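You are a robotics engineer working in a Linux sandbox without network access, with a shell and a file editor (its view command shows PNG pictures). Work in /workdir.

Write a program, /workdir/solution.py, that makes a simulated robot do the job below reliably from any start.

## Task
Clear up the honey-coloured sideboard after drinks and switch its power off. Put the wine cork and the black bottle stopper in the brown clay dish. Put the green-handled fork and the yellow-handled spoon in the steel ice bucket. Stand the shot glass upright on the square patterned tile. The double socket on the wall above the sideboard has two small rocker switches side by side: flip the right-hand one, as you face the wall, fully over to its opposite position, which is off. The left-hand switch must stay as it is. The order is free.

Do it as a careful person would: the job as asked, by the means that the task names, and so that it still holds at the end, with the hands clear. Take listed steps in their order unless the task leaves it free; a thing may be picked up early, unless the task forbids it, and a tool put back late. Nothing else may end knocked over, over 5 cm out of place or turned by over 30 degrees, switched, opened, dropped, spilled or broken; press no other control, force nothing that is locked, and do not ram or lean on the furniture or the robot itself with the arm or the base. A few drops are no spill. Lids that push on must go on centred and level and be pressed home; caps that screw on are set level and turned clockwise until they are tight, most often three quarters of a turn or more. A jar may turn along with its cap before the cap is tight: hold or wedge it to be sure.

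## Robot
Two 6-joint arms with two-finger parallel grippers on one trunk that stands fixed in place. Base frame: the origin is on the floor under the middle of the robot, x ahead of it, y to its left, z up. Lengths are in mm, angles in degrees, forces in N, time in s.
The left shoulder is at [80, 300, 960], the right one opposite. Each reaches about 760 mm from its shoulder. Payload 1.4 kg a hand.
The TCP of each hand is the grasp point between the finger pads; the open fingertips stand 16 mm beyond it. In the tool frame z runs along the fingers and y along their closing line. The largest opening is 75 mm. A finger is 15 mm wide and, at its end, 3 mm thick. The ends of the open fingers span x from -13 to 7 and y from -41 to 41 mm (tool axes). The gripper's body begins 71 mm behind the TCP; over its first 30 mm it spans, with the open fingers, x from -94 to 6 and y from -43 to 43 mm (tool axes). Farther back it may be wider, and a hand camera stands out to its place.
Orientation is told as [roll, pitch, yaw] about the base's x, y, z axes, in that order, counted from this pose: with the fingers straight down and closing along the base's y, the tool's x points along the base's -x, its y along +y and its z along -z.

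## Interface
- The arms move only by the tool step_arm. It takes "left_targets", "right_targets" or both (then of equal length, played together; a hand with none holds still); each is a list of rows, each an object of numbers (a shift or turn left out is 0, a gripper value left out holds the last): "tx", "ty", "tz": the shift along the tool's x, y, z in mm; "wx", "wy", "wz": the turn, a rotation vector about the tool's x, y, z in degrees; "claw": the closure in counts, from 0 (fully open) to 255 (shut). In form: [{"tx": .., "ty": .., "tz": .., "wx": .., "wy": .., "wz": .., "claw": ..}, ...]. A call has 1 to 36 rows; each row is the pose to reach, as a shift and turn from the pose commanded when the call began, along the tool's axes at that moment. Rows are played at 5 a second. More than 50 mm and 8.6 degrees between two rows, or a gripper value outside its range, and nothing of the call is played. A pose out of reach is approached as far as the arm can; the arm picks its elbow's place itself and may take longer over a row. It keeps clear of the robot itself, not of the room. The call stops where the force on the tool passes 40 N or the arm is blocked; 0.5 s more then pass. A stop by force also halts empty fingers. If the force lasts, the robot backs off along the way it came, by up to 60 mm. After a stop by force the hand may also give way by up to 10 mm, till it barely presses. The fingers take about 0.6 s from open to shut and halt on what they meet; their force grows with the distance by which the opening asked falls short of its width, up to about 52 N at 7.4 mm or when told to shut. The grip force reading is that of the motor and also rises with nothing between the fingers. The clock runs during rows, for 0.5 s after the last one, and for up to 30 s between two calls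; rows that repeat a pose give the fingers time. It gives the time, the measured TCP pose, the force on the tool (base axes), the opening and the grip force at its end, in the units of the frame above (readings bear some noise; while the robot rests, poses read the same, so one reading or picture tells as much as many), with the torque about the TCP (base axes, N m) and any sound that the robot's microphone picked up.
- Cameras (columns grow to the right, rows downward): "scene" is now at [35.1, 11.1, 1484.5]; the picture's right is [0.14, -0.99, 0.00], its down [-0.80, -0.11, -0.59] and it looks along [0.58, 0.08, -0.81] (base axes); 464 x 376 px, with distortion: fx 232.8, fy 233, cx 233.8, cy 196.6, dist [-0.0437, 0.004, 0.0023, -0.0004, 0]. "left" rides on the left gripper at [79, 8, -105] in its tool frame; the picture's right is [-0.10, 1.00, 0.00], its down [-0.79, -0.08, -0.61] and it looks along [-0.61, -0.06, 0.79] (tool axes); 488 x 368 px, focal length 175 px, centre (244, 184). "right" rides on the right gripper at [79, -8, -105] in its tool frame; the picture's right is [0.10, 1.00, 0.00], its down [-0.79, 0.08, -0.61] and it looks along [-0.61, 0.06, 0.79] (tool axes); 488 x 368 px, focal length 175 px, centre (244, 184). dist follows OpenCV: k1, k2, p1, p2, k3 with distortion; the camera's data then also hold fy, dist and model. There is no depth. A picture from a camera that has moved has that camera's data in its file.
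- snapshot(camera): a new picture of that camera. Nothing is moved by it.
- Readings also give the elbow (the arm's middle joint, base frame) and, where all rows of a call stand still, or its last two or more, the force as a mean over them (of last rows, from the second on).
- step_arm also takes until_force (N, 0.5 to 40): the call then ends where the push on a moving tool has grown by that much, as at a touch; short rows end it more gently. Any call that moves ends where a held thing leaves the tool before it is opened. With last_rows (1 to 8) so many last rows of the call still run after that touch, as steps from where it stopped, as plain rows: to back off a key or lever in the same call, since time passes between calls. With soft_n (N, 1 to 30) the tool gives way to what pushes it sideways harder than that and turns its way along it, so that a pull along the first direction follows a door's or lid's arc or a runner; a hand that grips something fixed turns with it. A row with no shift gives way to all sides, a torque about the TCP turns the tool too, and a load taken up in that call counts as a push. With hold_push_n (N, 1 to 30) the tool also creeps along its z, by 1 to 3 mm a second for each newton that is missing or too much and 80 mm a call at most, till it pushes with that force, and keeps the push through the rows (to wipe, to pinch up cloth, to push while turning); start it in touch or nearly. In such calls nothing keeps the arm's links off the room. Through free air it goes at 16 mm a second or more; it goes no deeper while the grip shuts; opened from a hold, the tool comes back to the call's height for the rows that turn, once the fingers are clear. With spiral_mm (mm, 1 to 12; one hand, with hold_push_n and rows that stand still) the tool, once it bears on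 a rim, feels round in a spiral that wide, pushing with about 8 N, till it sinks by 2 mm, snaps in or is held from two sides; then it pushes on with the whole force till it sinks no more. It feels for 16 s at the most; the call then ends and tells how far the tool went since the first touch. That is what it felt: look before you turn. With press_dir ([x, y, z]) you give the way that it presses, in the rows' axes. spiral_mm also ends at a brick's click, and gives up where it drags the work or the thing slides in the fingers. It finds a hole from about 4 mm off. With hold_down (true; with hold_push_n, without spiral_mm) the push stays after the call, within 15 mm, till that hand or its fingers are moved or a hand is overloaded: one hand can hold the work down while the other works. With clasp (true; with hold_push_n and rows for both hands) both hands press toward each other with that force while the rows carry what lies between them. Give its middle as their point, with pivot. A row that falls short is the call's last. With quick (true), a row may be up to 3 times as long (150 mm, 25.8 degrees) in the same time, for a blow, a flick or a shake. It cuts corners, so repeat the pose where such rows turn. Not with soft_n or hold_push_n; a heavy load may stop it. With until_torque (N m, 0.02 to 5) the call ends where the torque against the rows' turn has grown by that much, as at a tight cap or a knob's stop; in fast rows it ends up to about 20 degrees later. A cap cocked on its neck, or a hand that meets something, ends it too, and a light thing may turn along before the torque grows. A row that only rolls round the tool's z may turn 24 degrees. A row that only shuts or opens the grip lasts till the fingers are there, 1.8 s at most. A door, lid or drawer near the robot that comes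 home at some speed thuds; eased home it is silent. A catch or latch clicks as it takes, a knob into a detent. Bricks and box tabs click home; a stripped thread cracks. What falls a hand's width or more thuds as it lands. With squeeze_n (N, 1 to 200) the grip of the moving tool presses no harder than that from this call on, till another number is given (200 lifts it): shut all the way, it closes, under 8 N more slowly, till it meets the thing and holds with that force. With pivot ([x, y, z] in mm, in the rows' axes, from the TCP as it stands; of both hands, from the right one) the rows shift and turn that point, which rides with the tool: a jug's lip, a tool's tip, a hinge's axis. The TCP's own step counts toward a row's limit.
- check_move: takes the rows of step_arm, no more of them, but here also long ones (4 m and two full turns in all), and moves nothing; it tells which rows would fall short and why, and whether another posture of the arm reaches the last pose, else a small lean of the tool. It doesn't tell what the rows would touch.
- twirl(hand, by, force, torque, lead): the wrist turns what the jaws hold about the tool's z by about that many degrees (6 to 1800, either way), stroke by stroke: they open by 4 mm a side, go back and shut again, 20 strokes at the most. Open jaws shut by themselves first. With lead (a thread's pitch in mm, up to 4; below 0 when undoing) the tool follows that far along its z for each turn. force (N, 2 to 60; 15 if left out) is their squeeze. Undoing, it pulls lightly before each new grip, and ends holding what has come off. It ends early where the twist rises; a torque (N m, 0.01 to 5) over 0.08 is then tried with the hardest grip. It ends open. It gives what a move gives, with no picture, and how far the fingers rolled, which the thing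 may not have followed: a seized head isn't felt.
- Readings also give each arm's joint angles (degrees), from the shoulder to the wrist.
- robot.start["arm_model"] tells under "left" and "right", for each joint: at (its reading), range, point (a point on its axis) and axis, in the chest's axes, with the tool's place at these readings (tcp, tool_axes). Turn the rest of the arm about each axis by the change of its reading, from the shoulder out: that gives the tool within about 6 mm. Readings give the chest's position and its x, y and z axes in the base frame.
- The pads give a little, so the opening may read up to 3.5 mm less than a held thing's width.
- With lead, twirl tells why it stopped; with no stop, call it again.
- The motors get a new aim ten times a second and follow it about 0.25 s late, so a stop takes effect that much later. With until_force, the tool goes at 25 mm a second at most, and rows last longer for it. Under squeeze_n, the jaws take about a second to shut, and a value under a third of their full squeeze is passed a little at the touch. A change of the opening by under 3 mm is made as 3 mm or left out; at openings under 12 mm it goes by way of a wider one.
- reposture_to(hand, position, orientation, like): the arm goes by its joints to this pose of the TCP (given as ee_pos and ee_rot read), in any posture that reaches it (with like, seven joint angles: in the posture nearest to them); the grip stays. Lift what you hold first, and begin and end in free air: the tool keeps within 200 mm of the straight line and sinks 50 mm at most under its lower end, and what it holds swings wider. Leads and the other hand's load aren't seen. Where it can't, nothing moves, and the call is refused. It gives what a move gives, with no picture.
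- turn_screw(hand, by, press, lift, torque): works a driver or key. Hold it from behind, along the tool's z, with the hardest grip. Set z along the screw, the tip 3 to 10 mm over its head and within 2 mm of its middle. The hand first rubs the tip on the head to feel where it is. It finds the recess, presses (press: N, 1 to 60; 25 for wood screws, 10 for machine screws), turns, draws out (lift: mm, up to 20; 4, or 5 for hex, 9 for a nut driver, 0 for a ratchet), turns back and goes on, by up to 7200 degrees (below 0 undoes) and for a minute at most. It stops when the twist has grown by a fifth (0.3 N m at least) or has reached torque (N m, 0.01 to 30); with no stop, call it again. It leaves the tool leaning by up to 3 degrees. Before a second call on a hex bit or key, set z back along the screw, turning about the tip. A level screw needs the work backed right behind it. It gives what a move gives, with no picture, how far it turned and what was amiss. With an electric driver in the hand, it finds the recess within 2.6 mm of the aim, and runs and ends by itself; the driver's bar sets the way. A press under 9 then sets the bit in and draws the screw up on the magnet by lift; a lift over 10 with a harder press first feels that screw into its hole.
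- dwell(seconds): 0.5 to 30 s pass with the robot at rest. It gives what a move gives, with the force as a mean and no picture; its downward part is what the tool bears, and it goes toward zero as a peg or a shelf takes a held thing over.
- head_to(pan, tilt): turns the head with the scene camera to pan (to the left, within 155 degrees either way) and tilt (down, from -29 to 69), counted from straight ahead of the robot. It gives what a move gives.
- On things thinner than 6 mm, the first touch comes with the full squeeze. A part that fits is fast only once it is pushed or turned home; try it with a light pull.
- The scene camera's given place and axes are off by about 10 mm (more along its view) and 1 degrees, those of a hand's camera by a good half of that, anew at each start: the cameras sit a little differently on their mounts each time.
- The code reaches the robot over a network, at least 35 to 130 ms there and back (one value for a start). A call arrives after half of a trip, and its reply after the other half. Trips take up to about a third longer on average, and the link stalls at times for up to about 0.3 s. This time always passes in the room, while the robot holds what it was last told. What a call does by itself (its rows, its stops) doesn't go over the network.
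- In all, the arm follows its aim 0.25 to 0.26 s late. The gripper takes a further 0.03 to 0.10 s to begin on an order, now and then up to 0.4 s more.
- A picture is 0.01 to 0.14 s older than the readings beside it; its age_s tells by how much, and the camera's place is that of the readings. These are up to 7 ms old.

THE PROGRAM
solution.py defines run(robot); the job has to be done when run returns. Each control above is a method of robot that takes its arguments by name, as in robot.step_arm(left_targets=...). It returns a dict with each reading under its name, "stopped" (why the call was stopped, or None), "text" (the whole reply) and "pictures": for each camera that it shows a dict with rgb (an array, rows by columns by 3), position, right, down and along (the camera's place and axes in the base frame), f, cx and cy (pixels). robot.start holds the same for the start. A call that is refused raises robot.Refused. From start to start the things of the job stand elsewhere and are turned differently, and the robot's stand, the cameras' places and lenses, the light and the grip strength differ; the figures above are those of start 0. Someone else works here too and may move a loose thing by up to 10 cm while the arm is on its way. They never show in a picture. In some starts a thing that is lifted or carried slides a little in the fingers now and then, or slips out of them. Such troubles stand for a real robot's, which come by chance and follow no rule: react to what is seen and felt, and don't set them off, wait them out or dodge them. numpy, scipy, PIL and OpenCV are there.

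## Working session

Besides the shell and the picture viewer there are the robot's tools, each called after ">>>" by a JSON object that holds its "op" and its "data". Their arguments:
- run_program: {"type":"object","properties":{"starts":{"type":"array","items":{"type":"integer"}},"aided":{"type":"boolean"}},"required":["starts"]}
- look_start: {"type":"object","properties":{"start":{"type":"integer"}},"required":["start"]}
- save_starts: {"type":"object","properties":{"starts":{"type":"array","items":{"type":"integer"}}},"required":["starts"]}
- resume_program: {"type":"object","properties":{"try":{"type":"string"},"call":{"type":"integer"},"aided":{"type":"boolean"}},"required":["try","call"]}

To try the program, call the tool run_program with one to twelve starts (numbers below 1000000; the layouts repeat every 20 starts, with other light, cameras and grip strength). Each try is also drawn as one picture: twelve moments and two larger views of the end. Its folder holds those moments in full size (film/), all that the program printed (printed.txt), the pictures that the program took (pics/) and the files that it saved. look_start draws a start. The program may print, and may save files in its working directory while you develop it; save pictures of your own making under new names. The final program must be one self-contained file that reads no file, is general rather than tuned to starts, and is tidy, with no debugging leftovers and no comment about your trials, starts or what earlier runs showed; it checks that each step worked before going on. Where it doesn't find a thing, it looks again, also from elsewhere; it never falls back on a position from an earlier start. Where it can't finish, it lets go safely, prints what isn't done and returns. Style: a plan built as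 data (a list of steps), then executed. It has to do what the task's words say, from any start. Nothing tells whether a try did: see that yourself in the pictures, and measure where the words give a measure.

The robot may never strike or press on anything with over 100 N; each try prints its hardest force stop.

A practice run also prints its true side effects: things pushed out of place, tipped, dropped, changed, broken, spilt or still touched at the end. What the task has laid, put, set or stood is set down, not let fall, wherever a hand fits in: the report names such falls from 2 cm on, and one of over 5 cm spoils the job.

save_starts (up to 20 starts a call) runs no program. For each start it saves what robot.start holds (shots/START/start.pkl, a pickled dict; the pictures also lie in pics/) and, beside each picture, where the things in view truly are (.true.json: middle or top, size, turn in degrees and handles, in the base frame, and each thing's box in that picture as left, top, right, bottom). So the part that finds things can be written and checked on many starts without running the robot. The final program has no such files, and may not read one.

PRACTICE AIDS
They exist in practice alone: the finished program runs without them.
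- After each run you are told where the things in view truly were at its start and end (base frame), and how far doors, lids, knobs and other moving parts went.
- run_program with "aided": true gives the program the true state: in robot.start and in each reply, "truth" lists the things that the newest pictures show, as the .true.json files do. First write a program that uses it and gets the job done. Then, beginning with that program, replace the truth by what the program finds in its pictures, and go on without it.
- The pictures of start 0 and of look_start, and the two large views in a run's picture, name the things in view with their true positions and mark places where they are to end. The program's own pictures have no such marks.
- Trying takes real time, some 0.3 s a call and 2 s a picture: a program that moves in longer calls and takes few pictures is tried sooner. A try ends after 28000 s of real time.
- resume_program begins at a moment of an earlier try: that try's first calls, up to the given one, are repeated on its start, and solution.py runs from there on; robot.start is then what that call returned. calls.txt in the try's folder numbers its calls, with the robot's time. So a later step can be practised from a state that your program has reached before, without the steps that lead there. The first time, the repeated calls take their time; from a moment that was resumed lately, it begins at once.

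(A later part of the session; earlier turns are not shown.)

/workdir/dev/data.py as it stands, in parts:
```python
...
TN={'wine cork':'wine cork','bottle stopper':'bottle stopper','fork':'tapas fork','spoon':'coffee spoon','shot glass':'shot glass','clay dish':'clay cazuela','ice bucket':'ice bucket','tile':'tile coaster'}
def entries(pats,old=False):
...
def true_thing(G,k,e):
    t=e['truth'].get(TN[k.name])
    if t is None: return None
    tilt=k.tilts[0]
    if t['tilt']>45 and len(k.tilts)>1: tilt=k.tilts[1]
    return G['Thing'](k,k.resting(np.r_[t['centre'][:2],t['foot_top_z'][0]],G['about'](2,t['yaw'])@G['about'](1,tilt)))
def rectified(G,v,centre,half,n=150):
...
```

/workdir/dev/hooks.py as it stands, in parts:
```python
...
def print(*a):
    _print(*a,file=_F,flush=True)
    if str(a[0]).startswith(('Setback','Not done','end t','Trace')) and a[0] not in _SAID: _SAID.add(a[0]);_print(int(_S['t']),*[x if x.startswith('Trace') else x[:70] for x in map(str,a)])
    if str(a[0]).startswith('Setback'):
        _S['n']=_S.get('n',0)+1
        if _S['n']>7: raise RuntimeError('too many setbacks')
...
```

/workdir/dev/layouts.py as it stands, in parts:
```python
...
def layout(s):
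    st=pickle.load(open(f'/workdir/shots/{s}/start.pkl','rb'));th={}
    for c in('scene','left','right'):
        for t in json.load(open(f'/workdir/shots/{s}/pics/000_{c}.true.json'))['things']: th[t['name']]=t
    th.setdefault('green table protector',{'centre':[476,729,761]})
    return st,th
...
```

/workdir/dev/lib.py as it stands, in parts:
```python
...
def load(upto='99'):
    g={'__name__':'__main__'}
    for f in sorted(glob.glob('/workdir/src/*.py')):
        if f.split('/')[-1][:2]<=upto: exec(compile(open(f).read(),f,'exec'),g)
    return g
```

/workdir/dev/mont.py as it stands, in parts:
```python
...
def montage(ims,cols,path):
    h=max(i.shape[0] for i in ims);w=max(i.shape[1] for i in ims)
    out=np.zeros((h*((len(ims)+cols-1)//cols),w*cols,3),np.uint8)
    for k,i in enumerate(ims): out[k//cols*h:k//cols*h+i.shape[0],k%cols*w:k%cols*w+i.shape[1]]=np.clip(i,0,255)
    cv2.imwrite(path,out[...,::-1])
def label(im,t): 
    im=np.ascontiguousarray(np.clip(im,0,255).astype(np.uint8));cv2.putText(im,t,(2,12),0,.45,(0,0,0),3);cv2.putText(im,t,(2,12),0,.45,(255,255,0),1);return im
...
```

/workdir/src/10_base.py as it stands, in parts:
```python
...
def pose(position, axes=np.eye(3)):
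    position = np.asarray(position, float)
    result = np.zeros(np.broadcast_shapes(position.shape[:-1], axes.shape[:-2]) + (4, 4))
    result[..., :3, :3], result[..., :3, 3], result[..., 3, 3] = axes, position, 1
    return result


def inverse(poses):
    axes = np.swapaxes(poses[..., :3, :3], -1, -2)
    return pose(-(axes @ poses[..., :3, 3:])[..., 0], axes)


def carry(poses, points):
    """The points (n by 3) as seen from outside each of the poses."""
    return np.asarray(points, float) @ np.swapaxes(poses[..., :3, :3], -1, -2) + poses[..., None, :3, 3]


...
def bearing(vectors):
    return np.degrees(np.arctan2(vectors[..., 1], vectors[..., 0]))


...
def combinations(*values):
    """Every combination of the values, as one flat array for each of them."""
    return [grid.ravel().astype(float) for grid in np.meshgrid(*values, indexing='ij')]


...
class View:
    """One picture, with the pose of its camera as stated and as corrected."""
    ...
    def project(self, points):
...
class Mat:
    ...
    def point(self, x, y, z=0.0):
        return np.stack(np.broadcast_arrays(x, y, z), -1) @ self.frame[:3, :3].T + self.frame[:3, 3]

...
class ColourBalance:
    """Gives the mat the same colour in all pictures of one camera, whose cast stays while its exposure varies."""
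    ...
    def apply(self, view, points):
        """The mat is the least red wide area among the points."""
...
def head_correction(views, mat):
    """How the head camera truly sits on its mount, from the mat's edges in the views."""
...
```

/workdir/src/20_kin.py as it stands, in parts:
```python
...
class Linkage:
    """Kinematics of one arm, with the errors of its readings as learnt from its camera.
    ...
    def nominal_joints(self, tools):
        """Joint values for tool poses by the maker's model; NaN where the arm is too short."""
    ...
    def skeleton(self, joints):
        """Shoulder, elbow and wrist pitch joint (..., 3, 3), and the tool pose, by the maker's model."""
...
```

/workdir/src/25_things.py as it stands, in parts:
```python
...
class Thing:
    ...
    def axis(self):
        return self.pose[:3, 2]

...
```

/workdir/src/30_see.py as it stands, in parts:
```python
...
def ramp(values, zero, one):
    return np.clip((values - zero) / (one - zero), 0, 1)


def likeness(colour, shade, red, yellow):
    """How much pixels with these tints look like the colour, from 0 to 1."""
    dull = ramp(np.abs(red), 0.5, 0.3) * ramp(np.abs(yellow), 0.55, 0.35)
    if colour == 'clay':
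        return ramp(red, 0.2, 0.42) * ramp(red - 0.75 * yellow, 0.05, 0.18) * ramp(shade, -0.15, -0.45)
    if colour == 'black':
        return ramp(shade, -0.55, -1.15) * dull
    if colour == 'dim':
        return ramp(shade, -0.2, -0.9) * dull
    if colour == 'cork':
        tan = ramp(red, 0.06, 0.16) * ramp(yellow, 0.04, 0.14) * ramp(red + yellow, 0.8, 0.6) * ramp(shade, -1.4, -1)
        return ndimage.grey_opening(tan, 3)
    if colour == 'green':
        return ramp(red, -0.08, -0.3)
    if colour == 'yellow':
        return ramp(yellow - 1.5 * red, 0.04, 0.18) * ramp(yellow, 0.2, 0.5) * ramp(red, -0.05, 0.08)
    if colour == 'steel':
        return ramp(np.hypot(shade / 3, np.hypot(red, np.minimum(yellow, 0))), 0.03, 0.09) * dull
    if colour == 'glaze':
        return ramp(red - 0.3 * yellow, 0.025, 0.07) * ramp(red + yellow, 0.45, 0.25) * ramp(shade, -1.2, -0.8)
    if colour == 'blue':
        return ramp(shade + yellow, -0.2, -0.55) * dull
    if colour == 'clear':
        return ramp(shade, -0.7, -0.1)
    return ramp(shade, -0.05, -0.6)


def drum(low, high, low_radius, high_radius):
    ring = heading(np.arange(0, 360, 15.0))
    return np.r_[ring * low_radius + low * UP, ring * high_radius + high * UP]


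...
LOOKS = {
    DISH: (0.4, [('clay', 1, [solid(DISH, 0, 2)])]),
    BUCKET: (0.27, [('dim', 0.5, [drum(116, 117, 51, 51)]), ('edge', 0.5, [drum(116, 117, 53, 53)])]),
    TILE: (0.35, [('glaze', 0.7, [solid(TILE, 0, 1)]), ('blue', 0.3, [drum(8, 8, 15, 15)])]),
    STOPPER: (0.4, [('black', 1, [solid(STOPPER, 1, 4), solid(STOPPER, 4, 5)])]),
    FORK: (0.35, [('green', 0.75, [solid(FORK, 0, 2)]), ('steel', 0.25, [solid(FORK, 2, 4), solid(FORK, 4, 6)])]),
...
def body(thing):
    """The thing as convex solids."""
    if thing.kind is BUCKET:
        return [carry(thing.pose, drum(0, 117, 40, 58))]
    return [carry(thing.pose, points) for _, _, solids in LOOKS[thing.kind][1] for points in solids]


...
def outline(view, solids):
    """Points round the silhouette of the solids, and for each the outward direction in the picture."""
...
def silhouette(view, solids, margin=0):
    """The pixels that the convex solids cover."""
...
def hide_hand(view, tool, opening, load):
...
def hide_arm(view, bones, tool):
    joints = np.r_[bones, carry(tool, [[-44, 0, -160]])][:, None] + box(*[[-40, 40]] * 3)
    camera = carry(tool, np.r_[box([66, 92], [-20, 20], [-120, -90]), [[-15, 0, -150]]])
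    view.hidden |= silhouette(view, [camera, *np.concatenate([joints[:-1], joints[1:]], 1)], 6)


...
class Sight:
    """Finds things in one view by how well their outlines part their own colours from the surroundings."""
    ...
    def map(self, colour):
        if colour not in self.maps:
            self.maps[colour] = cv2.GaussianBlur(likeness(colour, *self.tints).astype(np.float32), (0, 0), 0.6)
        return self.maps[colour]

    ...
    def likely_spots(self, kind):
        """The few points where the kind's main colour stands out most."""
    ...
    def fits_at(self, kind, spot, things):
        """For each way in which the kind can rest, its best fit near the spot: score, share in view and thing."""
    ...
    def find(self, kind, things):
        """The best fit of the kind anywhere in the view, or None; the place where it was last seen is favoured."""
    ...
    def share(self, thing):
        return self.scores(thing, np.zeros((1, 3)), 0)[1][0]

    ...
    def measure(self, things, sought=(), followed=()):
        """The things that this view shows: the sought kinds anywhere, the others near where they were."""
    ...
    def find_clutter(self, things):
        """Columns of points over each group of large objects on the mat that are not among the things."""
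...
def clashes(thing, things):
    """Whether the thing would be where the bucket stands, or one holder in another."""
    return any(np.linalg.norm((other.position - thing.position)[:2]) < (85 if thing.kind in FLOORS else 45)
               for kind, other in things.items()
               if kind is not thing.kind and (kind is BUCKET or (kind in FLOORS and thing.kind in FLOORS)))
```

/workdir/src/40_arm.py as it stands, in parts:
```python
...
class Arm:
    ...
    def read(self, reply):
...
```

```bash
cd /workdir && cat src/70_steps.py dev/hooks.py dev/seetest.py dev/t6.py dev/mont.py
```

```text
# ---------------------------------------------------------------- the plan

class FindSideboard:
    """Step: find the mat, on which all measuring rests."""

    def __str__(self):
        return 'find the sideboard'

    def is_done(self, job):
        return job.mat is not None

    def carry_out(self, job):
        job.find_sideboard()


@dataclass(frozen=True)
class Calibrate:
    """Step: learn how far an arm and its camera truly are from their readings."""
    arm: int

    def __str__(self):
        return f'calibrate the {("left", "right")[self.arm]} arm'

    def is_done(self, job):
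        return job.arms[self.arm].calibrated

    def carry_out(self, job):
        job.calibrate(job.arms[self.arm])


@dataclass(frozen=True)
class Put:
    """Step: bring a thing into the dish or the bucket, or onto the tile."""
    kind: Kind
    holder: Kind

    EASY = 9.0           # a transfer that costs more is first made easier by laying the thing elsewhere

    def __str__(self):
        return f'put the {self.kind.name} {"on" if self.holder is TILE else "in"} the {self.holder.name}'

    def is_done(self, job):
        thing, holder = job.things.get(self.kind), job.things.get(self.holder)
        if self.holder is BUCKET:
            return self.kind in job.in_bucket
        if not thing or not holder:
            return False
        off = np.linalg.norm((thing.position - holder.position)[:2])
        return off < 22 and thing.axis[2] > 0.95 if self.holder is TILE else off < 52

    def carry_out(self, job):
        def goal():
            return place_in(job.thing(self.holder))

        def stopover():
            holder = job.thing(self.holder).position
            homeward = min(((arm.linkage.shoulder - holder) * [1, 1, 0] for arm in job.ready_arms), key=np.linalg.norm)
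            return place_on_mat(job.mat, job.space(self.kind), holder + 210 * unit(homeward), bearing(homeward))

        job.search(self.holder, self.holder)
        job.search(self.kind, self.holder)
        if self.is_done(job):
            return
        direct = job.best_transfer(self.kind, goal(), job.ready_arms)
        if (not direct or direct.cost > self.EASY) and (not direct or self.kind not in job.relaid):
            detour = job.best_transfer(self.kind, stopover(), job.ready_arms)
            if detour and (not direct or detour.cost < direct.cost):
                job.relaid.add(self.kind)
                job.take(detour.arm, self.kind, stopover)
                job.set_down(stopover)
                return
        if not direct:
            raise Setback(f'no way to take the {self.kind.name}')
        job.take(direct.arm, self.kind, goal)
        job.set_down(goal, self.holder)
        if self.holder is BUCKET:
            job.look_down_on(rim_of(job.thing(BUCKET)), [BUCKET])


class SwitchOff:
    """Step: press the raised half of the right-hand rocker. A click and a changed look are signs that it flipped."""

    HEIGHTS = (6.5, 9, 4.5)            # where to press, counted from the rocker's pivot
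    MOST_FORCE = 34.0

    def __str__(self):
        return 'flip the right-hand switch'

    def is_done(self, job):
        return job.signs_of_flip >= 2

    def carry_out(self, job):
        job.search_socket()
        inward = job.mat.inward

        def plan(arm, height):
            return plan_press(arm, job.socket + job.mat.frame[:3, :3] @ RIGHT_ROCKER + height * UP, inward, job.space())

        def look_from(distance, height):
            cost, tool = plan(arm, height)
            if not np.isfinite(cost):
                raise Setback('the switch is out of reach')
            aimed_at = job.socket
            job.travel(arm, shifted(tool, -distance * inward), 0)
            return job.look_at_socket(arm), shifted(tool, job.socket - aimed_at)

        arm = min(job.ready_arms, key=lambda arm: plan(arm, 0)[0])
        halves = [look_from(distance, 0)[0] for distance in (HOVER + 20, HOVER - 10, 35)]
        if not job.signs_of_flip:
            job.raised_half = np.median(halves)
        for height in self.HEIGHTS:
            tool = look_from(30, height * job.raised_half)[1]
            job.signs_of_flip += self.press(arm, tool, inward)
            arm.glide(shifted(tool, -35 * inward))
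            job.signs_of_flip += job.look_at_socket(arm) != job.raised_half
            if self.is_done(job):
                return
        raise Setback('the switch does not flip')

    def press(self, arm, tool, inward):
        arm.settle(shifted(tool, -14 * inward), 1.5)
        arm.glide(shifted(tool, -3 * inward), GENTLE / 3)
        way = arm.linkage.joints(shifted(tool, -1 * inward)) - arm.linkage.joints(shifted(tool, -5 * inward))
        way /= max(1, np.abs(way).max() / 2.5)
        for _ in range(10):
            if arm.clicked or -arm.force @ inward > self.MOST_FORCE or arm.aim[2] + way[2] < 0:
                break
            arm.play([arm.aim + way * part for part in (0.5, 1, 1, 1)])
        return arm.clicked


PLAN = [FindSideboard(), Calibrate(0), Calibrate(1), Put(FORK, BUCKET), Put(SPOON, BUCKET), Put(STOPPER, DISH),
        Put(CORK, DISH), Put(GLASS, TILE), SwitchOff()]
ROUNDS, TRIES = 3, 3


def succeeds(action, *arguments):
    try:
        action(*arguments)
    except Setback as setback:
        print(f'Setback: {setback}')
        return False
    return True


def attempt(job, step):
    """Tries the step, then leaves the hands empty and clear and takes a fresh look at everything."""
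    went_well = succeeds(step.carry_out, job)
    for _ in range(TRIES):
        if job.mat is None or ((went_well or succeeds(job.recover)) and succeeds(job.survey)):
            return
        went_well = False


def can_start(job, step):
    if isinstance(step, FindSideboard):
        return True
    return job.mat is not None if isinstance(step, Calibrate) else bool(job.ready_arms)


def run(robot):
    job = Job(robot)
    for step in PLAN * ROUNDS:
        for _ in range(TRIES):
            if can_start(job, step) and not step.is_done(job):
                attempt(job, step)
    for step in PLAN:
        if not step.is_done(job):
            print(f'Not done: {step}')

# ======== DEV ONLY: logging
import pickle,time as _time,traceback
np.set_printoptions(precision=1,suppress=True,linewidth=200)
_SAID=set();_F=open('debug.txt','w');_print=print
def print(*a):
    _print(*a,file=_F,flush=True)
    if str(a[0]).startswith(('Setback','Not done','end t','Trace')) and a[0] not in _SAID: _SAID.add(a[0]);_print(int(_S['t']),*[x if x.startswith('Trace') else x[:70] for x in map(str,a)])
    if str(a[0]).startswith('Setback'):
        _S['n']=_S.get('n',0)+1
        if _S['n']>7: raise RuntimeError('too many setbacks')
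MOVES=[];LOG=[];_S={'t':0,'job':None,'truth':None}
if 'TRUTH' not in globals(): TRUTH={};SHOWN=set()
def _note(r):
    _S['t']=r.get('t',_S['t'])
    if r.get('pictures') and r.get('truth'):
        SHOWN.clear()
        for t in r['truth']: TRUTH[t['name']]=t;SHOWN.add(t['name'])
class _Robot:
    def __init__(s,r): s.r=r;s.start=r.start;s.Refused=r.Refused;_note(r.start)
    def __getattr__(s,n):
        def call(**k):
            r=getattr(s.r,n)(**k);_note(r)
            if r.get('stopped'): print('  STOP',r['stopped'])
            for key in r:
                if 'sound' in key or 'hear' in key: print('  SOUND',key,r[key])
            if n=='snapshot': _S['pic']=r['pictures'][k['camera']]
            return r
        return call
def _wrap(cls,name,after):
    f=getattr(cls,name)
    def g(self,*a,**k):
        r=f(self,*a,**k);after(self,r,*a,**k);return r
    setattr(cls,name,g)
def _logview(job,view,arm=None):
    LOG.append(dict(t=_S['t'],side=arm.side if arm else 'scene',pic=_S['pic'],pose=view.pose.copy(),truth=dict(TRUTH),shown=set(SHOWN),mat=job.mat.frame if job.mat else None,hidden=np.packbits(view.hidden),gain=view.rgb.mean((0,1))/_S['pic']['rgb'].mean((0,1)),clutter=[c[::7] for c in job.clutter],
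      tool=job.working.tool if job.working else None,bones=job.working.linkage.bones(job.working.joints) if job.working else None,opening=job.working.opening if job.working else None,
      load=(job.load.kind.name,job.load.pose) if job.load else None,things={k.name:t.pose for k,t in job.things.items()},socket=job.socket,calibrated=bool(arm and arm.calibrated),phase=_S.get('phase')))
_wrap(Job,'hand_view',_logview);_wrap(Job,'head_view',_logview)
_wrap(Job,'calibrate',lambda j,r,a:print(f"{_S['t']:.0f} cal",a.side,len(a.linkage.sightings),'tips',a.linkage.tips is not None,a.linkage.errors[[3,4,5,6,7,8,12,13,14]],'res',np.percentile(a.linkage.learn(j.mat),[50,90,100])))
def _settled(a,r,tool,tol=1.2):
    m=inverse(tool)@a.tool
    if np.linalg.norm(m[:3,3])>tol+.5: print('  settle miss',(a.tool-tool)[:3,3],turn_vector(m[:3,:3]))
_wrap(Arm,'settle',_settled)
_wrap(Arm,'grip',lambda a,r,o,s=0:print(f"  {_S['t']:.0f} grip {o:.0f} ->",a.opening,a.reply[a.side+'_finger_force'],'at',a.tool[:3,3],'tilt',tilt_of(-a.tool[:3,2]).round()))
def _pre(cls,name,say):
    f=getattr(cls,name)
    def g(self,*a,**k):
        _S['phase']=say(self,*a,**k);print(f"{_S['t']:.0f}",_S['phase']);return f(self,*a,**k)
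    setattr(cls,name,g)
_pre(Job,'take',lambda j,arm,k,p:f'take {k.name} {arm.side} {j.things[k].position}')
_pre(Job,'set_down',lambda j,p,h=None:f'set_down {j.load.kind.name} {h.name if h else "mat"}')
_pre(SwitchOff,'carry_out',lambda s,j:'switch')
_play=Arm.play
def _p(a,aims,opening=None,**k):
    e=dict(side=a.side,t=_S['t'],j0=a.joints.copy(),aim0=a.aim.copy(),aims=np.array(aims),fr=a.friction.copy(),goal=_S.get('goal'),known=a.aim_known)
    try: _play(a,aims,opening,**k)
    finally:
        e.update(j1=a.joints.copy(),force=a.force);MOVES.append(e)
        if _S.get('phase')=='switch' and len(aims)==4: print('   press',a.tool[:3,3],a.force,a.clicked)
Arm.play=_p
_move=Arm.move
def _m(a,w,*r,**k):
    _S['goal']=np.array(w)[-1]
    try: _move(a,w,*r,**k)
    finally: _S['goal']=None
Arm.move=_m
_pre(SwitchOff,'press',lambda s,a,t,i:'switch')
_wrap(Arm,'retake_aim',lambda a,r:None if a.aim_known else print('  AIM UNKNOWN'))
_TN={'wine cork':'wine cork','bottle stopper':'bottle stopper','fork':'tapas fork','spoon':'coffee spoon','shot glass':'shot glass','clay dish':'clay cazuela','ice bucket':'ice bucket','tile':'tile coaster'}
def _looked(job,seen,view,sought=(),followed=()):
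    LOG[-1].update(seen={k.name:t.pose for k,t in seen.items()},sought=[k.name for k in sought],followed=[k.name for k in followed]);o=[]
    m=TRUTH.get('green table protector')
    for k,t in seen.items():
        tr=TRUTH.get(_TN[k.name])
        if tr and m:
            d=job.mat.local(t.position)[:2]-(np.array(tr['centre'][:2])-m['centre'][:2]+[174,595]);o.append(f'{k.name[-4:]} {d[0]:.0f},{d[1]:.0f}')
        else: o.append(f'{k.name[-4:]} {t.position[0]:.0f},{t.position[1]:.0f}')
    print(f"  {_S['t']:.0f} #{len(LOG)-1}",LOG[-1]['side'],' | '.join(o),'MISSING' if set([*sought,*followed])-set(seen)-job.in_bucket else '',*[k.name for k in [*sought,*followed] if k not in seen and k not in job.in_bucket],'in:',*[k.name for k in job.in_bucket])
_wrap(Job,'look',_looked)
_wrap(Job,'look_at_socket',lambda j,r,a:print(f"  {_S['t']:.0f} #{len(LOG)-1} socket",j.mat.local(j.socket),r,TRUTH.get('fourth socket switch',{}).get('now')))
_pre(Job,'look_down_on',lambda j,p,s:f'lookout {p}')
_pre(Job,'survey',lambda j:'survey')
_run=run
def run(robot):
    try: _run(_Robot(robot))
    except Exception: print('Traceback',traceback.format_exc()[-900:])
    finally:
        print('end t',_S['t'],'cpu',round(_time.process_time()));pickle.dump(LOG,open('log.pkl','wb'));pickle.dump(MOVES,open('moves.pkl','wb'))
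from data import *
import time
G=load('69');globals().update({k:v for k,v in G.items() if not k.startswith('__')})
BY={k.name:k for k in KINDS}
def mkview(e,gains={}):
    v=View(e['pic']);v.pose=e['pose'];mat=Mat(e['mat'][:2,3],bearing(e['mat'][:3,0]))
    if e['tool'] is not None:
        hide_hand(v,e['tool'],e['opening'],Thing(BY[e['load'][0]],e['load'][1]) if e['load'] else None)
        if e['side']=='scene': hide_arm(v,e['bones'],e['tool'])
    key=(e['id'].split(':')[0],e['side']);g=colour_gains(v,mat.point(*combinations(np.arange(20,340,10),np.arange(20,700,10))))
    if g is not None: gains[key]=g
    v.rgb=v.rgb*gains.get(key,np.ones(3)).astype(np.float32)
    return v,mat
def err(t,tr):
    k=t.kind;d=t.position+k.grip_place*t.axis-tr.position-k.grip_place*tr.axis
    per=90 if k.square else 180 if k is CORK else 360
    a=0 if (t.standing and not k.square) else (bearing(t.pose[:3,0] if k.square else t.axis)-bearing(tr.pose[:3,0] if k.square else tr.axis)+per/2)%per-per/2
    return d,a
def draw(v,things,col=(255,0,255),z=1):
    im=cv2.resize(v.rgb,None,fx=z,fy=z,interpolation=cv2.INTER_CUBIC);im[cv2.resize(v.hidden.astype(np.uint8),None,fx=z,fy=z,interpolation=0)>0]*=.75
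    for t in things:
        for _,_,S in LOOKS[t.kind][1]:
            for p in v.project(outline(v,[carry(t.pose,s) for s in S])[0]): cv2.circle(im,tuple(np.rint((p+.5)*z-.5).clip(-9,5000).astype(int).tolist()),0,col,-1)
    return im
def inbucket(k,e): return k in(FORK,SPOON) and e['truth'][TN[k.name]]['foot_top_z'][1]>830
if __name__=='__main__':
    rng=np.random.default_rng(0);R={k:[] for k in KINDS};t0=time.time();n=0
    for e in entries(sys.argv[1:],True):
        if e['side']=='scene' or not e['calibrated'] or e['phase']=='switch': continue
        v,mat=mkview(e);S=Sight(v,mat);n+=1
        for k in KINDS:
            tr=true_thing(G,k,e)
            if tr is None or TN[k.name] not in e['shown'] or (e['load'] and e['load'][0]==k.name) or inbucket(k,e) or np.linalg.norm(tr.position-v.eye)>400: continue
            if S.scores(tr,np.zeros((1,3)),0)[1][0]<.4: continue
            sc,sh,t=S.refine(Thing(k,shifted(tr.pose,np.r_[rng.normal(size=2)*4,0])))
            off=Thing(k,shifted(tr.pose,heading(rng.uniform(0,360))*rng.uniform(45,100)));so,sho,_=S.refine(off)
            d,a=err(t,tr);ray=unit((tr.position-v.eye)*[1,1,0]);S.cover(t)
            R[k].append((sc,sh,d@ray,np.cross(ray,d)[2],a,so if sho>.4 else 0,e['id'],e['phase']))
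    print('views',n,time.time()-t0)
    for k,r in R.items():
        A=np.array([x[:6] for x in r]);P=lambda x,p:np.percentile(x,p).round(2)
        print(k.name.ljust(15),len(A),'score',P(A[:,0],[0,5,50]),'false',P(A[:,5],[50,95,100]),'along',P(A[:,2],[5,50,95]),'side',P(abs(A[:,3]),[50,95]),'ang',P(abs(A[:,4]),[50,95]))
        print('    ',[(x[6],round(x[0],2),round(x[1],1),round(np.hypot(x[2],x[3]))) for x in r if (np.hypot(x[2],x[3])>6 or x[0]<LOOKS[k][0])][:8].__repr__().replace('np.float64',''))
from seetest import *
def shown(e,hid=False):
    v=View(e['pic']);v.pose=e['pose'];v.rgb=v.rgb*e['gain']
    if hid: v.hidden=np.unpackbits(e['hidden'])[:v.hidden.size].reshape(v.hidden.shape)>0
    return v
if __name__=='__main__':
  ims=[]
  for r,ii in (('007_start2',[47,48,49,51]),('007_start17',[46,47]),('007_start5',[27,28])):
    E=list(entries([r]))
    for i in ii:
        e=E[i];v=shown(e);L=[Thing(BY[e['load'][0]],e['tool']@e['load'][1])] if e['load'] else []
        ims.append(label(draw(v,L)[20:290,84:404],e['id']));t=e['truth']['shot glass']
        if e['load']: print(e['id'],t['centre'],t['tilt'],t['foot_top_z'],L[0].position,tilt_of(L[0].axis),e['opening'])
  montage(ims,4,'/workdir/view/m.png')
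  for e in entries(['007*','005*','004*']):
    if e['load'] and e['side']!='scene':
        t=e['truth'].get(TN[e['load'][0]]);m=e['truth'].get('green table protector');W=pose([m['centre'][0]-174,m['centre'][1]-595,763])@inverse(e['mat']);P=W@e['tool']@e['load'][1]
        if TN[e['load'][0]] in e['shown']: print(e['id'],e['load'][0][-4:],((t['centre']-P[:3,3])@(W@e['tool'])[:3,:3]).round().astype(int),round(t['tilt']),round(tilt_of(P[:3,2])),end='; ')
import pickle,numpy as np,cv2,sys
def montage(ims,cols,path):
    h=max(i.shape[0] for i in ims);w=max(i.shape[1] for i in ims)
    out=np.zeros((h*((len(ims)+cols-1)//cols),w*cols,3),np.uint8)
    for k,i in enumerate(ims): out[k//cols*h:k//cols*h+i.shape[0],k%cols*w:k%cols*w+i.shape[1]]=np.clip(i,0,255)
    cv2.imwrite(path,out[...,::-1])
def label(im,t): 
    im=np.ascontiguousarray(np.clip(im,0,255).astype(np.uint8));cv2.putText(im,t,(2,12),0,.45,(0,0,0),3);cv2.putText(im,t,(2,12),0,.45,(255,255,0),1);return im
if __name__=='__main__':
    L=pickle.load(open(f'/workdir/runs/{sys.argv[1]}/log.pkl','rb'))
    montage([label(L[int(i)]['pic']['rgb'][:300],f"{i} {L[int(i)]['phase']}") for i in sys.argv[2:]],3,'/workdir/view/m.png')
```

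```bash
cd /workdir && cat dev/data.py dev/lib.py dev/headtest.py dev/plantest.py dev/layouts.py; ls runs; ls runs/007_start2 shots/7 shots/7/pics
```

```text
from lib import *
from mont import *
import glob,os,types
TN={'wine cork':'wine cork','bottle stopper':'bottle stopper','fork':'tapas fork','spoon':'coffee spoon','shot glass':'shot glass','clay dish':'clay cazuela','ice bucket':'ice bucket','tile':'tile coaster'}
def entries(pats,old=False):
    for p in pats:
        for f in sorted(glob.glob(f'/workdir/runs/{p}/log.pkl')):
            L=pickle.load(open(f,'rb'))
            if isinstance(L,dict): continue
            for i,e in enumerate(L):
                e['id']=f.split('/')[-2].replace('_start','s')+f':{i}';yield e
    if old:
        for i,(r,s,pic,T,th,M,o) in enumerate(pickle.load(open('/workdir/dev/views1.pkl','rb'))):
            m=th['green table protector']['centre'];F=np.eye(4);F[:3,3]=[m[0]-174,m[1]-595,763]
            yield dict(id=f'o{r}:{i}',side=s,pic=pic,pose=T,truth=th,shown=set(th),mat=F,tool=T@np.linalg.inv(M),opening=o,load=None,calibrated=True,phase='cal',bones=None)
def true_thing(G,k,e):
    t=e['truth'].get(TN[k.name])
    if t is None: return None
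    tilt=k.tilts[0]
    if t['tilt']>45 and len(k.tilts)>1: tilt=k.tilts[1]
    return G['Thing'](k,k.resting(np.r_[t['centre'][:2],t['foot_top_z'][0]],G['about'](2,t['yaw'])@G['about'](1,tilt)))
def rectified(G,v,centre,half,n=150):
    "crop around centre, turned so that world-up is up"
    z=G['unit'](centre-v.eye);x=G['unit'](np.cross(z,[0,0,1.]));y=np.cross(z,x);g=np.linspace(-half,half,n)
    P=centre+g[None,:,None]*x+g[:,None,None]*y;px=v.project(P)
    im=cv2.remap(v.rgb,px[...,0].astype(np.float32),px[...,1].astype(np.float32),cv2.INTER_CUBIC)
    def proj(Q):
        d=Q-v.eye;d=d*(np.linalg.norm(centre-v.eye)/(d@z))[...,None]+v.eye-centre
        return (np.stack([d@x,d@y],-1)/half+1)*(n-1)/2
    return im,proj,np.degrees(np.arcsin(-z[2]))
import glob,sys,pickle,numpy as np
np.set_printoptions(precision=2,suppress=True,linewidth=200)
def load(upto='99'):
    g={'__name__':'__main__'}
    for f in sorted(glob.glob('/workdir/src/*.py')):
        if f.split('/')[-1][:2]<=upto: exec(compile(open(f).read(),f,'exec'),g)
    return g
from seetest import *
import json
from multiprocessing import Pool
def picfile(p):
    j=json.load(open(p+'.json'));j['rgb']=cv2.imread(p+'.png')[...,::-1].copy();return j
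def balanced(pic,pts,prep=None):
    v=View(pic)
    if prep: prep(v)
    g=colour_gains(v,pts)
    if g is not None: v.rgb=v.rgb*g.astype(np.float32)
    return v,g
WIDE=box(np.arange(350,750,10),np.arange(-300,700,10),[TOP])
def sets(pats):
    R={}
    for e in entries(pats):
        if e['side']=='scene' and e['tool'] is None: R.setdefault(e['id'].split(':')[0],[]).append(e)
    for r,l in R.items():
        d='/workdir/runs/'+r.replace('s','_start',1);f=sorted(glob.glob(d+'/pics/*_scene.png'))
        yield r,[picfile(x[:-4]) for x in f[1:3]],l
def tmat(th):
    m=th.get('green table protector',{'centre':[476,729]})['centre'];return Mat([m[0]-174,m[1]-595],0)
def cases(pats,shots=True):
    for r,first,l in sets(pats):
        T=tmat(l[0]['truth']);C=head_correction([balanced(p,WIDE)[0] for p in first],T);last=None
        for e in l:
            key=[(n,np.round(np.array(t['centre'])/8).tolist()) for n,t in sorted(e['truth'].items()) if n in TN.values()]
            if key==last: continue
            last=key;v,g=balanced(e['pic'],T.point(*combinations(np.arange(20,340,10),np.arange(20,700,10))));v.pose=v.stated@C
            yield e['id'],v,T,e
    if not shots: return
    from layouts import layout
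    for s in sorted(map(int,os.listdir('/workdir/shots'))):
        st,th=layout(s);T=tmat(th)
        def prep(v):
            for side in('left','right'):
                L=Linkage(st,side);tool=pose(st[side+'_ee_pos'],Rotation.from_euler('xyz',st[side+'_ee_rot'],degrees=True).as_matrix()@FINGERS_DOWN)
                hide_hand(v,tool,75,None);hide_arm(v,L.skeleton(L.nominal_joints(tool))[0],tool)
            v.hidden=ndimage.binary_dilation(v.hidden,iterations=6)
        v,g=balanced(st['pictures']['scene'],T.point(*combinations(np.arange(20,340,10),np.arange(20,700,10))),prep)
        if g is None: continue
        v.pose=v.stated@head_correction([v],T);yield f'shot{s}',v,T,dict(truth=th)
def one(c):
    i,v,mat,e=c;S=Sight(v,mat);R=[]
    vis={k:S.scores(t,np.zeros((1,3)),0)[1][0] for k in KINDS for t in [true_thing(G,k,e)] if t}
    found=S.find_all(FLOORS,{});hide(v,S.find_clutter(found),2)
    for k in KINDS:
        tr=true_thing(G,k,e);gone=tr is None or inbucket(k,e)
        if k in FLOORS: v2=View.__new__(View);v2.__dict__=dict(v.__dict__,hidden=v.hidden&~ndimage.binary_dilation(0*v.hidden>0));
        F=[(sc,sh,t) for sp in S.likely_spots(k) for sc,sh,t in S.fits_at(k,sp,found) if sh>.45 and not clashes(t,found)] if k not in FLOORS else []
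        near=lambda t:not gone and np.linalg.norm((t.position-tr.position)[:2])<(70 if k.flat else 25)
        good=max([f[0] for f in F if near(f[2])],default=0);bad=max([f[0] for f in F if not near(f[2])],default=0)
        if k not in FLOORS:
            t=S.find(k,found)
            if t: found[k]=t;S.cover(t)
        t=found.get(k);what='ok';d,a=np.zeros(3),0
        if t and not near(t): what='FALSE'
        elif not t: what='MISS' if not gone and vis[k]>.8 else 'none'
        else:
            d,a=err(t,tr)
            what='TILT' if t.standing!=tr.standing or (t.standing and t.axis[2]*tr.axis[2]<0) else 'FLIP' if abs(a)>90 else 'ok'
        R.append((k.name,i,what,good if not gone and vis[k]>.8 else np.nan,bad,np.hypot(*d[:2]),abs(a)))
    c=v.project(mat.point(170,300)).astype(int);z=2
    return R,label(draw(v,found.values(),z=z)[max(c[1]-55,0)*z:(c[1]+50)*z,max(c[0]-110,0)*z:(c[0]+100)*z],i)
if __name__=='__main__':
    with Pool(2) as p: out=p.map(one,list(cases(sys.argv[1:] or ['004*','005*'])))
    P=lambda x,p:np.nanpercentile(x,p).round(2);print(len(out))
    for k in KINDS:
        r=[x for R,_ in out for x in R if x[0]==k.name];ok=np.array([x[5:] for x in r if x[2]=='ok']);A=np.array([x[3:5] for x in r])
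        print(k.name.ljust(15),len(ok),'true',P(A[:,0],[2,10,50]),'false',P(A[:,1],[50,95,100]),'d',P(ok[:,0],[50,95,100]),'a',P(ok[:,1],[50,95]),' '.join(f'{x[1]}:{x[2]}' for x in r if x[2] not in('ok','none'))[:330])
    bad=[im for R,im in out if any(x[2] not in('ok','none') for x in R)]
    if bad: montage(bad[::max(len(bad)//12,1)][:12],3,'/workdir/view/m.png')
from layouts import *
import time
G=load('50');globals().update({k:v for k,v in G.items() if not k.startswith('__')})
def things_of(th):
    out={}
    for n,v in NAMES.items():
        k=G[v];t=th[n];out[k]=Thing(k,k.resting(np.r_[t['centre'][:2],TOP],about(2,t['yaw'])@about(1,k.tilts[0])))
    return out
def desc(T):
    z=T[:3,2];return f"{tilt_of(-z):.0f}/{abs(np.degrees(np.arcsin(T[2,1]))):.0f}"
if __name__=='__main__':
  e=float(sys.argv[1])
  for s in map(int,sys.argv[2:]) if sys.argv[2:] else range(20):
    st,th=layout(s);m=th['green table protector']['centre'];mat=Mat([m[0]-174,m[1]-595],0)
    class R: start=st
    arms=[Arm(R,x) for x in('left','right')]
    for a in arms: a.linkage.errors[3]=e;a.linkage.errors[6]=4.2*e;a.joints=a.parked.copy()
    T=things_of(th);line=f'{s:2d}';t0=time.time()
    for k,h in((FORK,BUCKET),(SPOON,BUCKET),(CORK,DISH),(STOPPER,DISH),(GLASS,TILE)):
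        sp=Space(mat,436,T.values(),np.zeros((0,3)));sp2=Space(mat,436,[t for t in T.values() if t.kind is not k],np.zeros((0,3)))
        c=[plan_transfer(a,k,plan_grasps(a,T[k],sp),place_in(T[h]),sp2) for a in arms];c=[x for x in c if x]
        if not c or min(x.cost for x in c)>9:
            srv=min(arms,key=lambda a:np.linalg.norm(a.linkage.shoulder-T[h].position));w=(srv.linkage.shoulder-T[h].position)*[1,1,0]
            pl=place_on_mat(mat,sp2,T[h].position+200*unit(w),bearing(w))
            r=[x for x in [plan_transfer(a,k,plan_grasps(a,T[k],sp),pl,sp2) for a in arms] if x]
            if r:
                b=min(r,key=lambda x:x.cost);T[k]=Thing(k,b.down@b.in_hand);line+=f' | RELAY({min([x.cost for x in c]+[99]):.0f}) {b.arm.side[0]} {b.cost:.1f} {T[k].position[:2].round()} {bearing(T[k].axis):.0f}'
                sp=Space(mat,436,T.values(),np.zeros((0,3)))
                c=[x for x in [plan_transfer(a,k,plan_grasps(a,T[k],sp),place_in(T[h]),sp2) for a in arms] if x]
        if not c: line+=f' | {k.name[-5:]} NONE';continue
        b=min(c,key=lambda x:x.cost);line+=f' | {b.arm.side[0]}{len(c)} {b.cost:4.1f} {desc(b.grasp)}>{desc(b.down)}'
        if h is BUCKET: del T[k]
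        else: T[k]=Thing(k,b.down@b.in_hand)
    print(line,f'{time.time()-t0:.0f}s',flush=True)
from lib import *
import json
NAMES={'wine cork':'CORK','bottle stopper':'STOPPER','tapas fork':'FORK','coffee spoon':'SPOON','shot glass':'GLASS','clay cazuela':'DISH','ice bucket':'BUCKET','tile coaster':'TILE'}
def layout(s):
    st=pickle.load(open(f'/workdir/shots/{s}/start.pkl','rb'));th={}
    for c in('scene','left','right'):
        for t in json.load(open(f'/workdir/shots/{s}/pics/000_{c}.true.json'))['things']: th[t['name']]=t
    th.setdefault('green table protector',{'centre':[476,729,761]})
    return st,th
if __name__=='__main__':
  for s in range(20):
    st,th=layout(s);m=th['green table protector']['centre']
    print(s,'corner',int(m[0]-174),int(m[1]-595),'|',' '.join(f"{v[:4]}({th[n]['centre'][0]:.0f},{th[n]['centre'][1]:.0f}"+(f",{th[n]['yaw']:.0f})" if v in('CORK','FORK','SPOON') else ')') if n in th else v+'?' for n,v in NAMES.items()),'SW',[int(x) for x in th['fourth socket switch']['centre'][:2]] if 'fourth socket switch' in th else '?')
002_start0
003_start1
003_start13
003_start4
003_start9
004_start0
005_start17
005_start2
005_start5
005_start6
005_start7
005_start8
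007_start17
007_start2
007_start5
007_start7
008_start17
runs/007_start2:
calls.txt
debug.txt
film
film.png
log.pkl
moves.pkl
pics
printed.txt
solution.py

shots/7:
pics
start.pkl

shots/7/pics:
000_left.json
000_left.png
000_left.true.json
000_right.json
000_right.png
000_right.true.json
000_scene.json
000_scene.png
000_scene.true.json
```

View /workdir/start0/pics/000_scene.png

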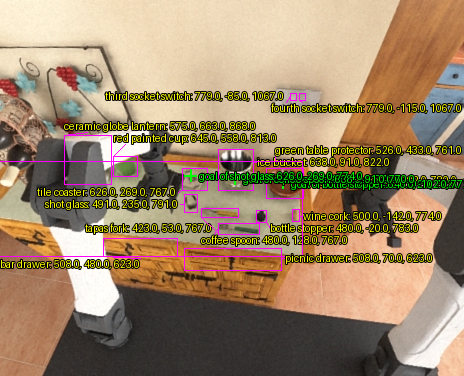

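```bash
cd /workdir/dev && cat > seetest.py <<'EOF'
from data import *
import time,json
G=load('69');globals().update({k:v for k,v in G.items() if not k.startswith('__')})
BY={k.name:k for k in KINDS}
def matpts(mat): return mat.point(*combinations(np.arange(20,MAT_DEPTH-10,8),np.arange(20,MAT_LENGTH/2,8)))
def mkview(e,bal={}):
    v=View(e['pic']);v.pose=e['pose'];mat=Mat(e['mat'][:2,3],bearing(e['mat'][:3,0]))
    if e['tool'] is not None:
        hide_hand(v,e['tool'],e['opening'],Thing(BY[e['load'][0]],e['load'][1]) if e['load'] else None)
        if e['side']=='scene': hide_arm(v,e['bones'],e['tool'])
    if 'gain' in e: v.rgb=(v.rgb*e['gain']).astype(np.float32)
    else: bal.setdefault((e['id'].split(':')[0],e['side']),ColourBalance()).apply(v,matpts(mat))
    return v,mat
def world(e):
    "truth frame -> program frame"
    m=e['truth'].get('green table protector')
    return np.eye(4) if m is None or e.get('mat') is None else e['mat']@inverse(pose([m['centre'][0]-174,m['centre'][1]-595,763]))
def truth(k,e):
    t=true_thing(G,k,e);return t and Thing(k,world(e)@t.pose)
def err(t,tr):
    k=t.kind;d=t.position+k.grip_place*t.axis-tr.position-k.grip_place*tr.axis
    per=90 if k.square else 180 if k is CORK else 360
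    a=0 if (t.standing and not k.square) else (bearing(t.pose[:3,0] if k.square else t.axis)-bearing(tr.pose[:3,0] if k.square else tr.axis)+per/2)%per-per/2
    return d,a
def draw(v,things,col=(255,0,255),z=1):
    im=cv2.resize(v.rgb,None,fx=z,fy=z,interpolation=cv2.INTER_CUBIC);im[cv2.resize(v.hidden.astype(np.uint8),None,fx=z,fy=z,interpolation=0)>0]*=.75
    for t in things:
        for _,_,S in LOOKS[t.kind][1]:
            for p in v.project(outline(v,[carry(t.pose,s) for s in S])[0]): cv2.circle(im,tuple(np.rint((p+.5)*z-.5).clip(-9,5000).astype(int).tolist()),0,col,-1)
    return im
def inbucket(k,e): return k in(FORK,SPOON) and e['truth'][TN[k.name]]['foot_top_z'][1]>830
def picfile(p):
    j=json.load(open(p+'.json'));j['rgb']=cv2.imread(p+'.png')[...,::-1].copy();return j
WIDE=box(np.arange(350,750,10),np.arange(-300,700,10),[TOP])
def tmat(th):
    m=th.get('green table protector',{'centre':[476,729]})['centre'];return Mat([m[0]-174,m[1]-595],0)
def shot_views():
    from layouts import layout
    for s in sorted(map(int,os.listdir('/workdir/shots'))):
        st,th=layout(s);T=tmat(th);v=View(st['pictures']['scene'])
        for side in('left','right'):
            L=Linkage(st,side);tool=pose(st[side+'_ee_pos'],Rotation.from_euler('xyz',st[side+'_ee_rot'],degrees=True).as_matrix()@FINGERS_DOWN)
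            hide_hand(v,tool,75,None);hide_arm(v,L.skeleton(L.nominal_joints(tool))[0],tool)
        v.hidden=ndimage.binary_dilation(v.hidden,iterations=4)
        ColourBalance().apply(v,matpts(T));v.pose=v.stated@head_correction([v],T)
        yield v,T,dict(truth=th,id=f'shot{s}',mat=T.frame,side='scene',shown=set(th),load=None,phase='shot')
EOF
cat > t8.py <<'EOF'
from seetest import *
ims=[]
for v,T,e in shot_views():
    tr=truth(BUCKET,e)
    if tr is None: continue
    im,proj,el=rectified(G,v,tr.position+70*UP,110,100)
    ims.append(label(im,e['id'][4:]))
montage(ims,10,'/workdir/view/m.png')
EOF
python3 t8.py
```

```text
(no output)
```

View /workdir/view/m.png

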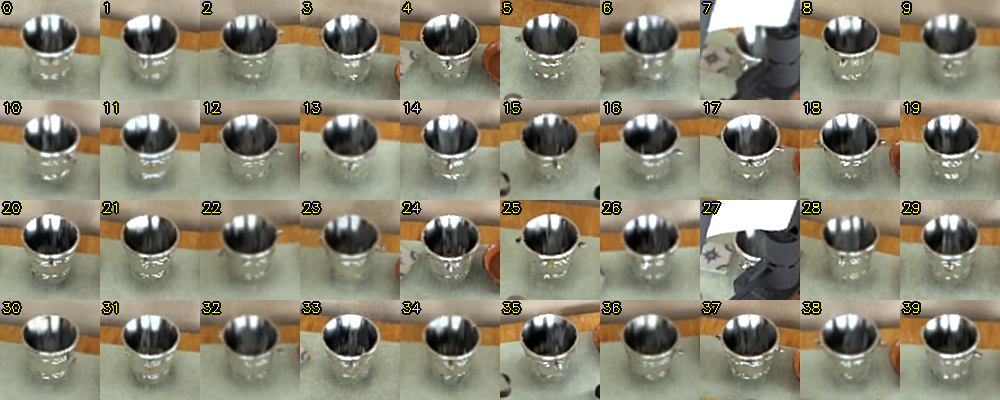

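```bash
cd /workdir/dev && cat > t8.py <<'EOF'
from seetest import *
ims=[];seen={}
for e in entries(['004*','005*','007*']):
    if e['mat'] is None: continue
    tr=truth(BUCKET,e)
    if tr is None or 'ice bucket' not in e['shown']: continue
    v,mat=mkview(e)
    if Sight(v,mat).share(tr)<.6: continue
    im,proj,el=rectified(G,v,tr.position+80*UP,100,100)
    key=(e['id'].split(':')[0],e['side']=='scene');seen[key]=seen.get(key,0)+1
    if e['side']=='scene' and seen[key]>2: continue
    if e['side']!='scene' and (el<35 or seen[key]%2): continue
    ims.append(label(im,e['id'][2:]+('H' if e['side']=='scene' else '')))
print(len(ims));montage(ims[:80],10,'/workdir/view/m.png')
EOF
python3 t8.py
```

```text
37
```

View /workdir/view/m.png

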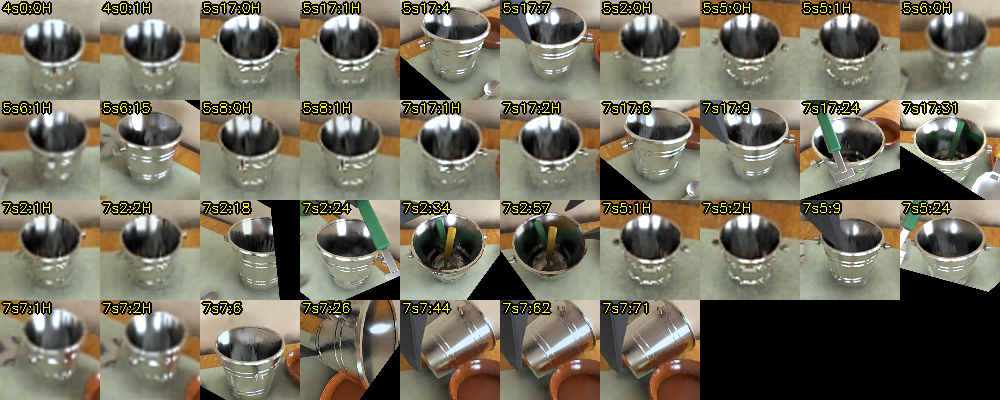

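```bash
cd /workdir/dev && cat > headtest.py <<'EOF'
from seetest import *
from multiprocessing import Pool
def cases(pats,shots=True):
    last=None
    for e in entries(pats):
        if e['side']!='scene' or e['mat'] is None or e['tool'] is not None or 'gain' not in e: continue
        key=[(n,np.round(np.array(t['centre'])/8).tolist()) for n,t in sorted(e['truth'].items()) if n in TN.values()]
        if key==last or e['truth'].get('ice bucket',{'tilt':0})['tilt']>10 or np.allclose(e['pose'],View(e['pic']).stated): continue
        last=key;v,mat=mkview(e);yield v,mat,{k:e[k] for k in('truth','id','mat')}
    if shots: yield from shot_views()
def one(c):
    v,mat,e=c;i=e['id'];R=[]
    S=Sight(copy.deepcopy(v),mat);vis={k:S.share(t) for k in KINDS for t in [truth(k,e)] if t}
    cl=S.find_clutter(S.measure({},FLOORS));v.hidden|=silhouette(v,cl,2);S=Sight(v,mat);found={}
    for k in KINDS:
        tr=truth(k,e);gone=tr is None or inbucket(k,e)
        near=lambda t:not gone and np.linalg.norm((t.position-tr.position)[:2])<(70 if k.flat else 25)
        if k is GLASS and DISH in found: v.hidden|=silhouette(v,body(found[DISH]),1)
        if k in ONLY:
            F=[(sc,sh,t) for sp in S.likely_spots(k) for sc,sh,t in S.fits_at(k,sp,found) if sh>.45 and not clashes(t,found)]
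            good=max([f[0] for f in F if near(f[2])],default=0);bad=max([f[0] for f in F if not near(f[2])],default=0)
        t=S.find(k,found) if k in ONLY else None if gone else tr
        if t:
            found[k]=t
            if k not in(DISH,TILE): v.hidden|=silhouette(v,body(t))
        if k not in ONLY: continue
        what='ok';d,a=np.zeros(3),0
        if t and not near(t): what='FALSE'
        elif not t: what='MISS' if not gone and vis[k]>.8 else 'none'
        else:
            d,a=err(t,tr)
            what='TILT' if t.standing!=tr.standing or (t.standing and t.axis[2]*tr.axis[2]<0) else 'FLIP' if abs(a)>90 else 'ok'
        R.append((k.name,i,what,good if not gone and vis[k]>.8 else np.nan,bad,np.hypot(*d[:2]),abs(a)))
    c=v.project(mat.point(170,300)).astype(int);z=2
    return R,label(draw(v,found.values(),z=z)[max(c[1]-55,0)*z:(c[1]+50)*z,max(c[0]-110,0)*z:(c[0]+100)*z],i)
ONLY=[k for k in KINDS if len(sys.argv)<3 or any(a in k.name for a in sys.argv[2:])]
if __name__=='__main__':
    with Pool(2) as p: out=p.map(one,list(cases(sys.argv[1].split(','))))
    P=lambda x,p:np.nanpercentile(x,p).round(2);print(len(out))
    for k in ONLY:
        r=[x for R,_ in out for x in R if x[0]==k.name];ok=np.array([x[5:] for x in r if x[2]=='ok']);A=np.array([x[3:5] for x in r])
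        print(k.name.ljust(15),len(ok),'true',P(A[:,0],[0,5,10,50]),'false',P(A[:,1],[50,95,100]),'d',P(ok[:,0],[50,95,100]),'a',P(ok[:,1],[50,95]),' '.join(f'{x[1]}:{x[2]}' for x in r if x[2] not in('ok','none'))[:330])
    bad=[im for R,im in out if any(x[2] not in('ok','none') for x in R)]
    if bad: montage(bad[::max(len(bad)//9,1)][:9],3,'/workdir/view/m.png')
EOF
export OMP_NUM_THREADS=1 OPENBLAS_NUM_THREADS=1; time python3 headtest.py '007*' bucket
cd .. && python3 - <<'EOF'
import re
s=open('src/30_see.py').read()
s=s.replace("""    if colour == 'dim':
        return ramp(shade, -0.2, -0.9) * dull
""","""    if colour == 'mirror':
        glare = ramp(shade, 0.1, 0.3) * ramp(red + yellow, 0.05, -0.05)
        return ndimage.grey_closing(np.maximum(ramp(shade, -0.2, -0.9) * dull, 0.7 * glare), 3)
""").replace("('dim', 0.5,","('mirror', 0.5,")
open('src/30_see.py','w').write(s)
EOF
cd dev; python3 headtest.py '007*' bucket
```

```text
60
ice bucket      57 true [0.   0.35 0.38 0.42] false [0.1  0.27 0.41] d [4.03 6.04 7.63] a [0. 0.] 007s7:2:MISS shot7:FALSE
60
ice bucket      58 true [0.3  0.31 0.32 0.36] false [0.1  0.25 0.32] d [ 4.51 10.01 17.56] a [0. 0.] 
real	0m12.094s
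user	0m20.626s
sys	0m0.652s
```

```bash
cd /workdir && export OMP_NUM_THREADS=1 OPENBLAS_NUM_THREADS=1 && python3 - <<'EOF'
s=open('src/30_see.py').read()
s=s.replace("""    if colour == 'mirror':
""","""    if colour == 'dim':
        return ramp(shade, -0.2, -0.9) * dull
    if colour == 'mirror':
""")
open('src/30_see.py','w').write(s)
EOF
cd dev && cat > t9.py <<'EOF'
import sys;sys.argv=['','007*','bucket']
from headtest import *
C=list(cases(['007*']))
D=lambda r:[drum(116,117,r,r)]
for name,m in dict(a=[('mirror',.25,D(54)),('dim',.35,D(51)),('edge',.4,D(53))],b=[('mirror',.5,D(55)),('edge',.5,D(53))],c=[('mirror',.35,D(55)),('dim',.35,D(51)),('edge',.3,D(53))],d=[('mirror',.5,D(55)),('dim',.5,D(51))],e=[('mirror',.01,D(55)),('dim',.5,D(51)),('edge',.5,D(53))]).items():
    LOOKS[BUCKET]=(.2,m)
    with Pool(2) as p: out=p.map(one,C)
    r=[x for R,_ in out for x in R];P=lambda x,p:np.nanpercentile(x,p).round(2);ok=np.array([x[5:] for x in r if x[2]=='ok']);A=np.array([x[3:5] for x in r])
    print(name,len(ok),'true',P(A[:,0],[0,5,10,50]),'false',P(A[:,1],[50,95,100]),'margin',P(A[:,0]-A[:,1],[0,5,50]),'d',P(ok[:,0],[50,95,100]),[(x[1],x[2]) for x in r if x[2] not in('ok','none')],[(round(x[3],2),round(x[5])) for x in r if x[1]=='007s7:2'])
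EOF
python3 t9.py
```

```text
a 58 true [0.33 0.37 0.38 0.42] false [0.1  0.28 0.35] margin [0.08 0.18 0.35] d [ 2.69  5.13 16.92] [('shot7', 'FALSE')] [(np.float64(0.33), 17)]
b 58 true [0.35 0.38 0.39 0.45] false [0.09 0.24 0.32] margin [0.15 0.24 0.37] d [ 3.    4.81 17.91] [('shot7', 'FALSE')] [(np.float64(0.35), 18)]
c 58 true [0.35 0.39 0.4  0.44] false [0.1  0.29 0.34] margin [0.11 0.21 0.36] d [ 2.24  4.92 16.87] [('shot7', 'FALSE')] [(np.float64(0.35), 17)]
d 58 true [0.39 0.43 0.44 0.49] false [0.12 0.31 0.36] margin [0.13 0.23 0.41] d [ 2.77  4.71 15.79] [('shot7', 'FALSE')] [(np.float64(0.39), 16)]
e 58 true [0.31 0.36 0.38 0.42] false [0.1  0.27 0.36] margin [0.05 0.15 0.33] d [ 4.02  6.03 15.37] [('shot7', 'FALSE')] [(np.float64(0.31), 15)]
```

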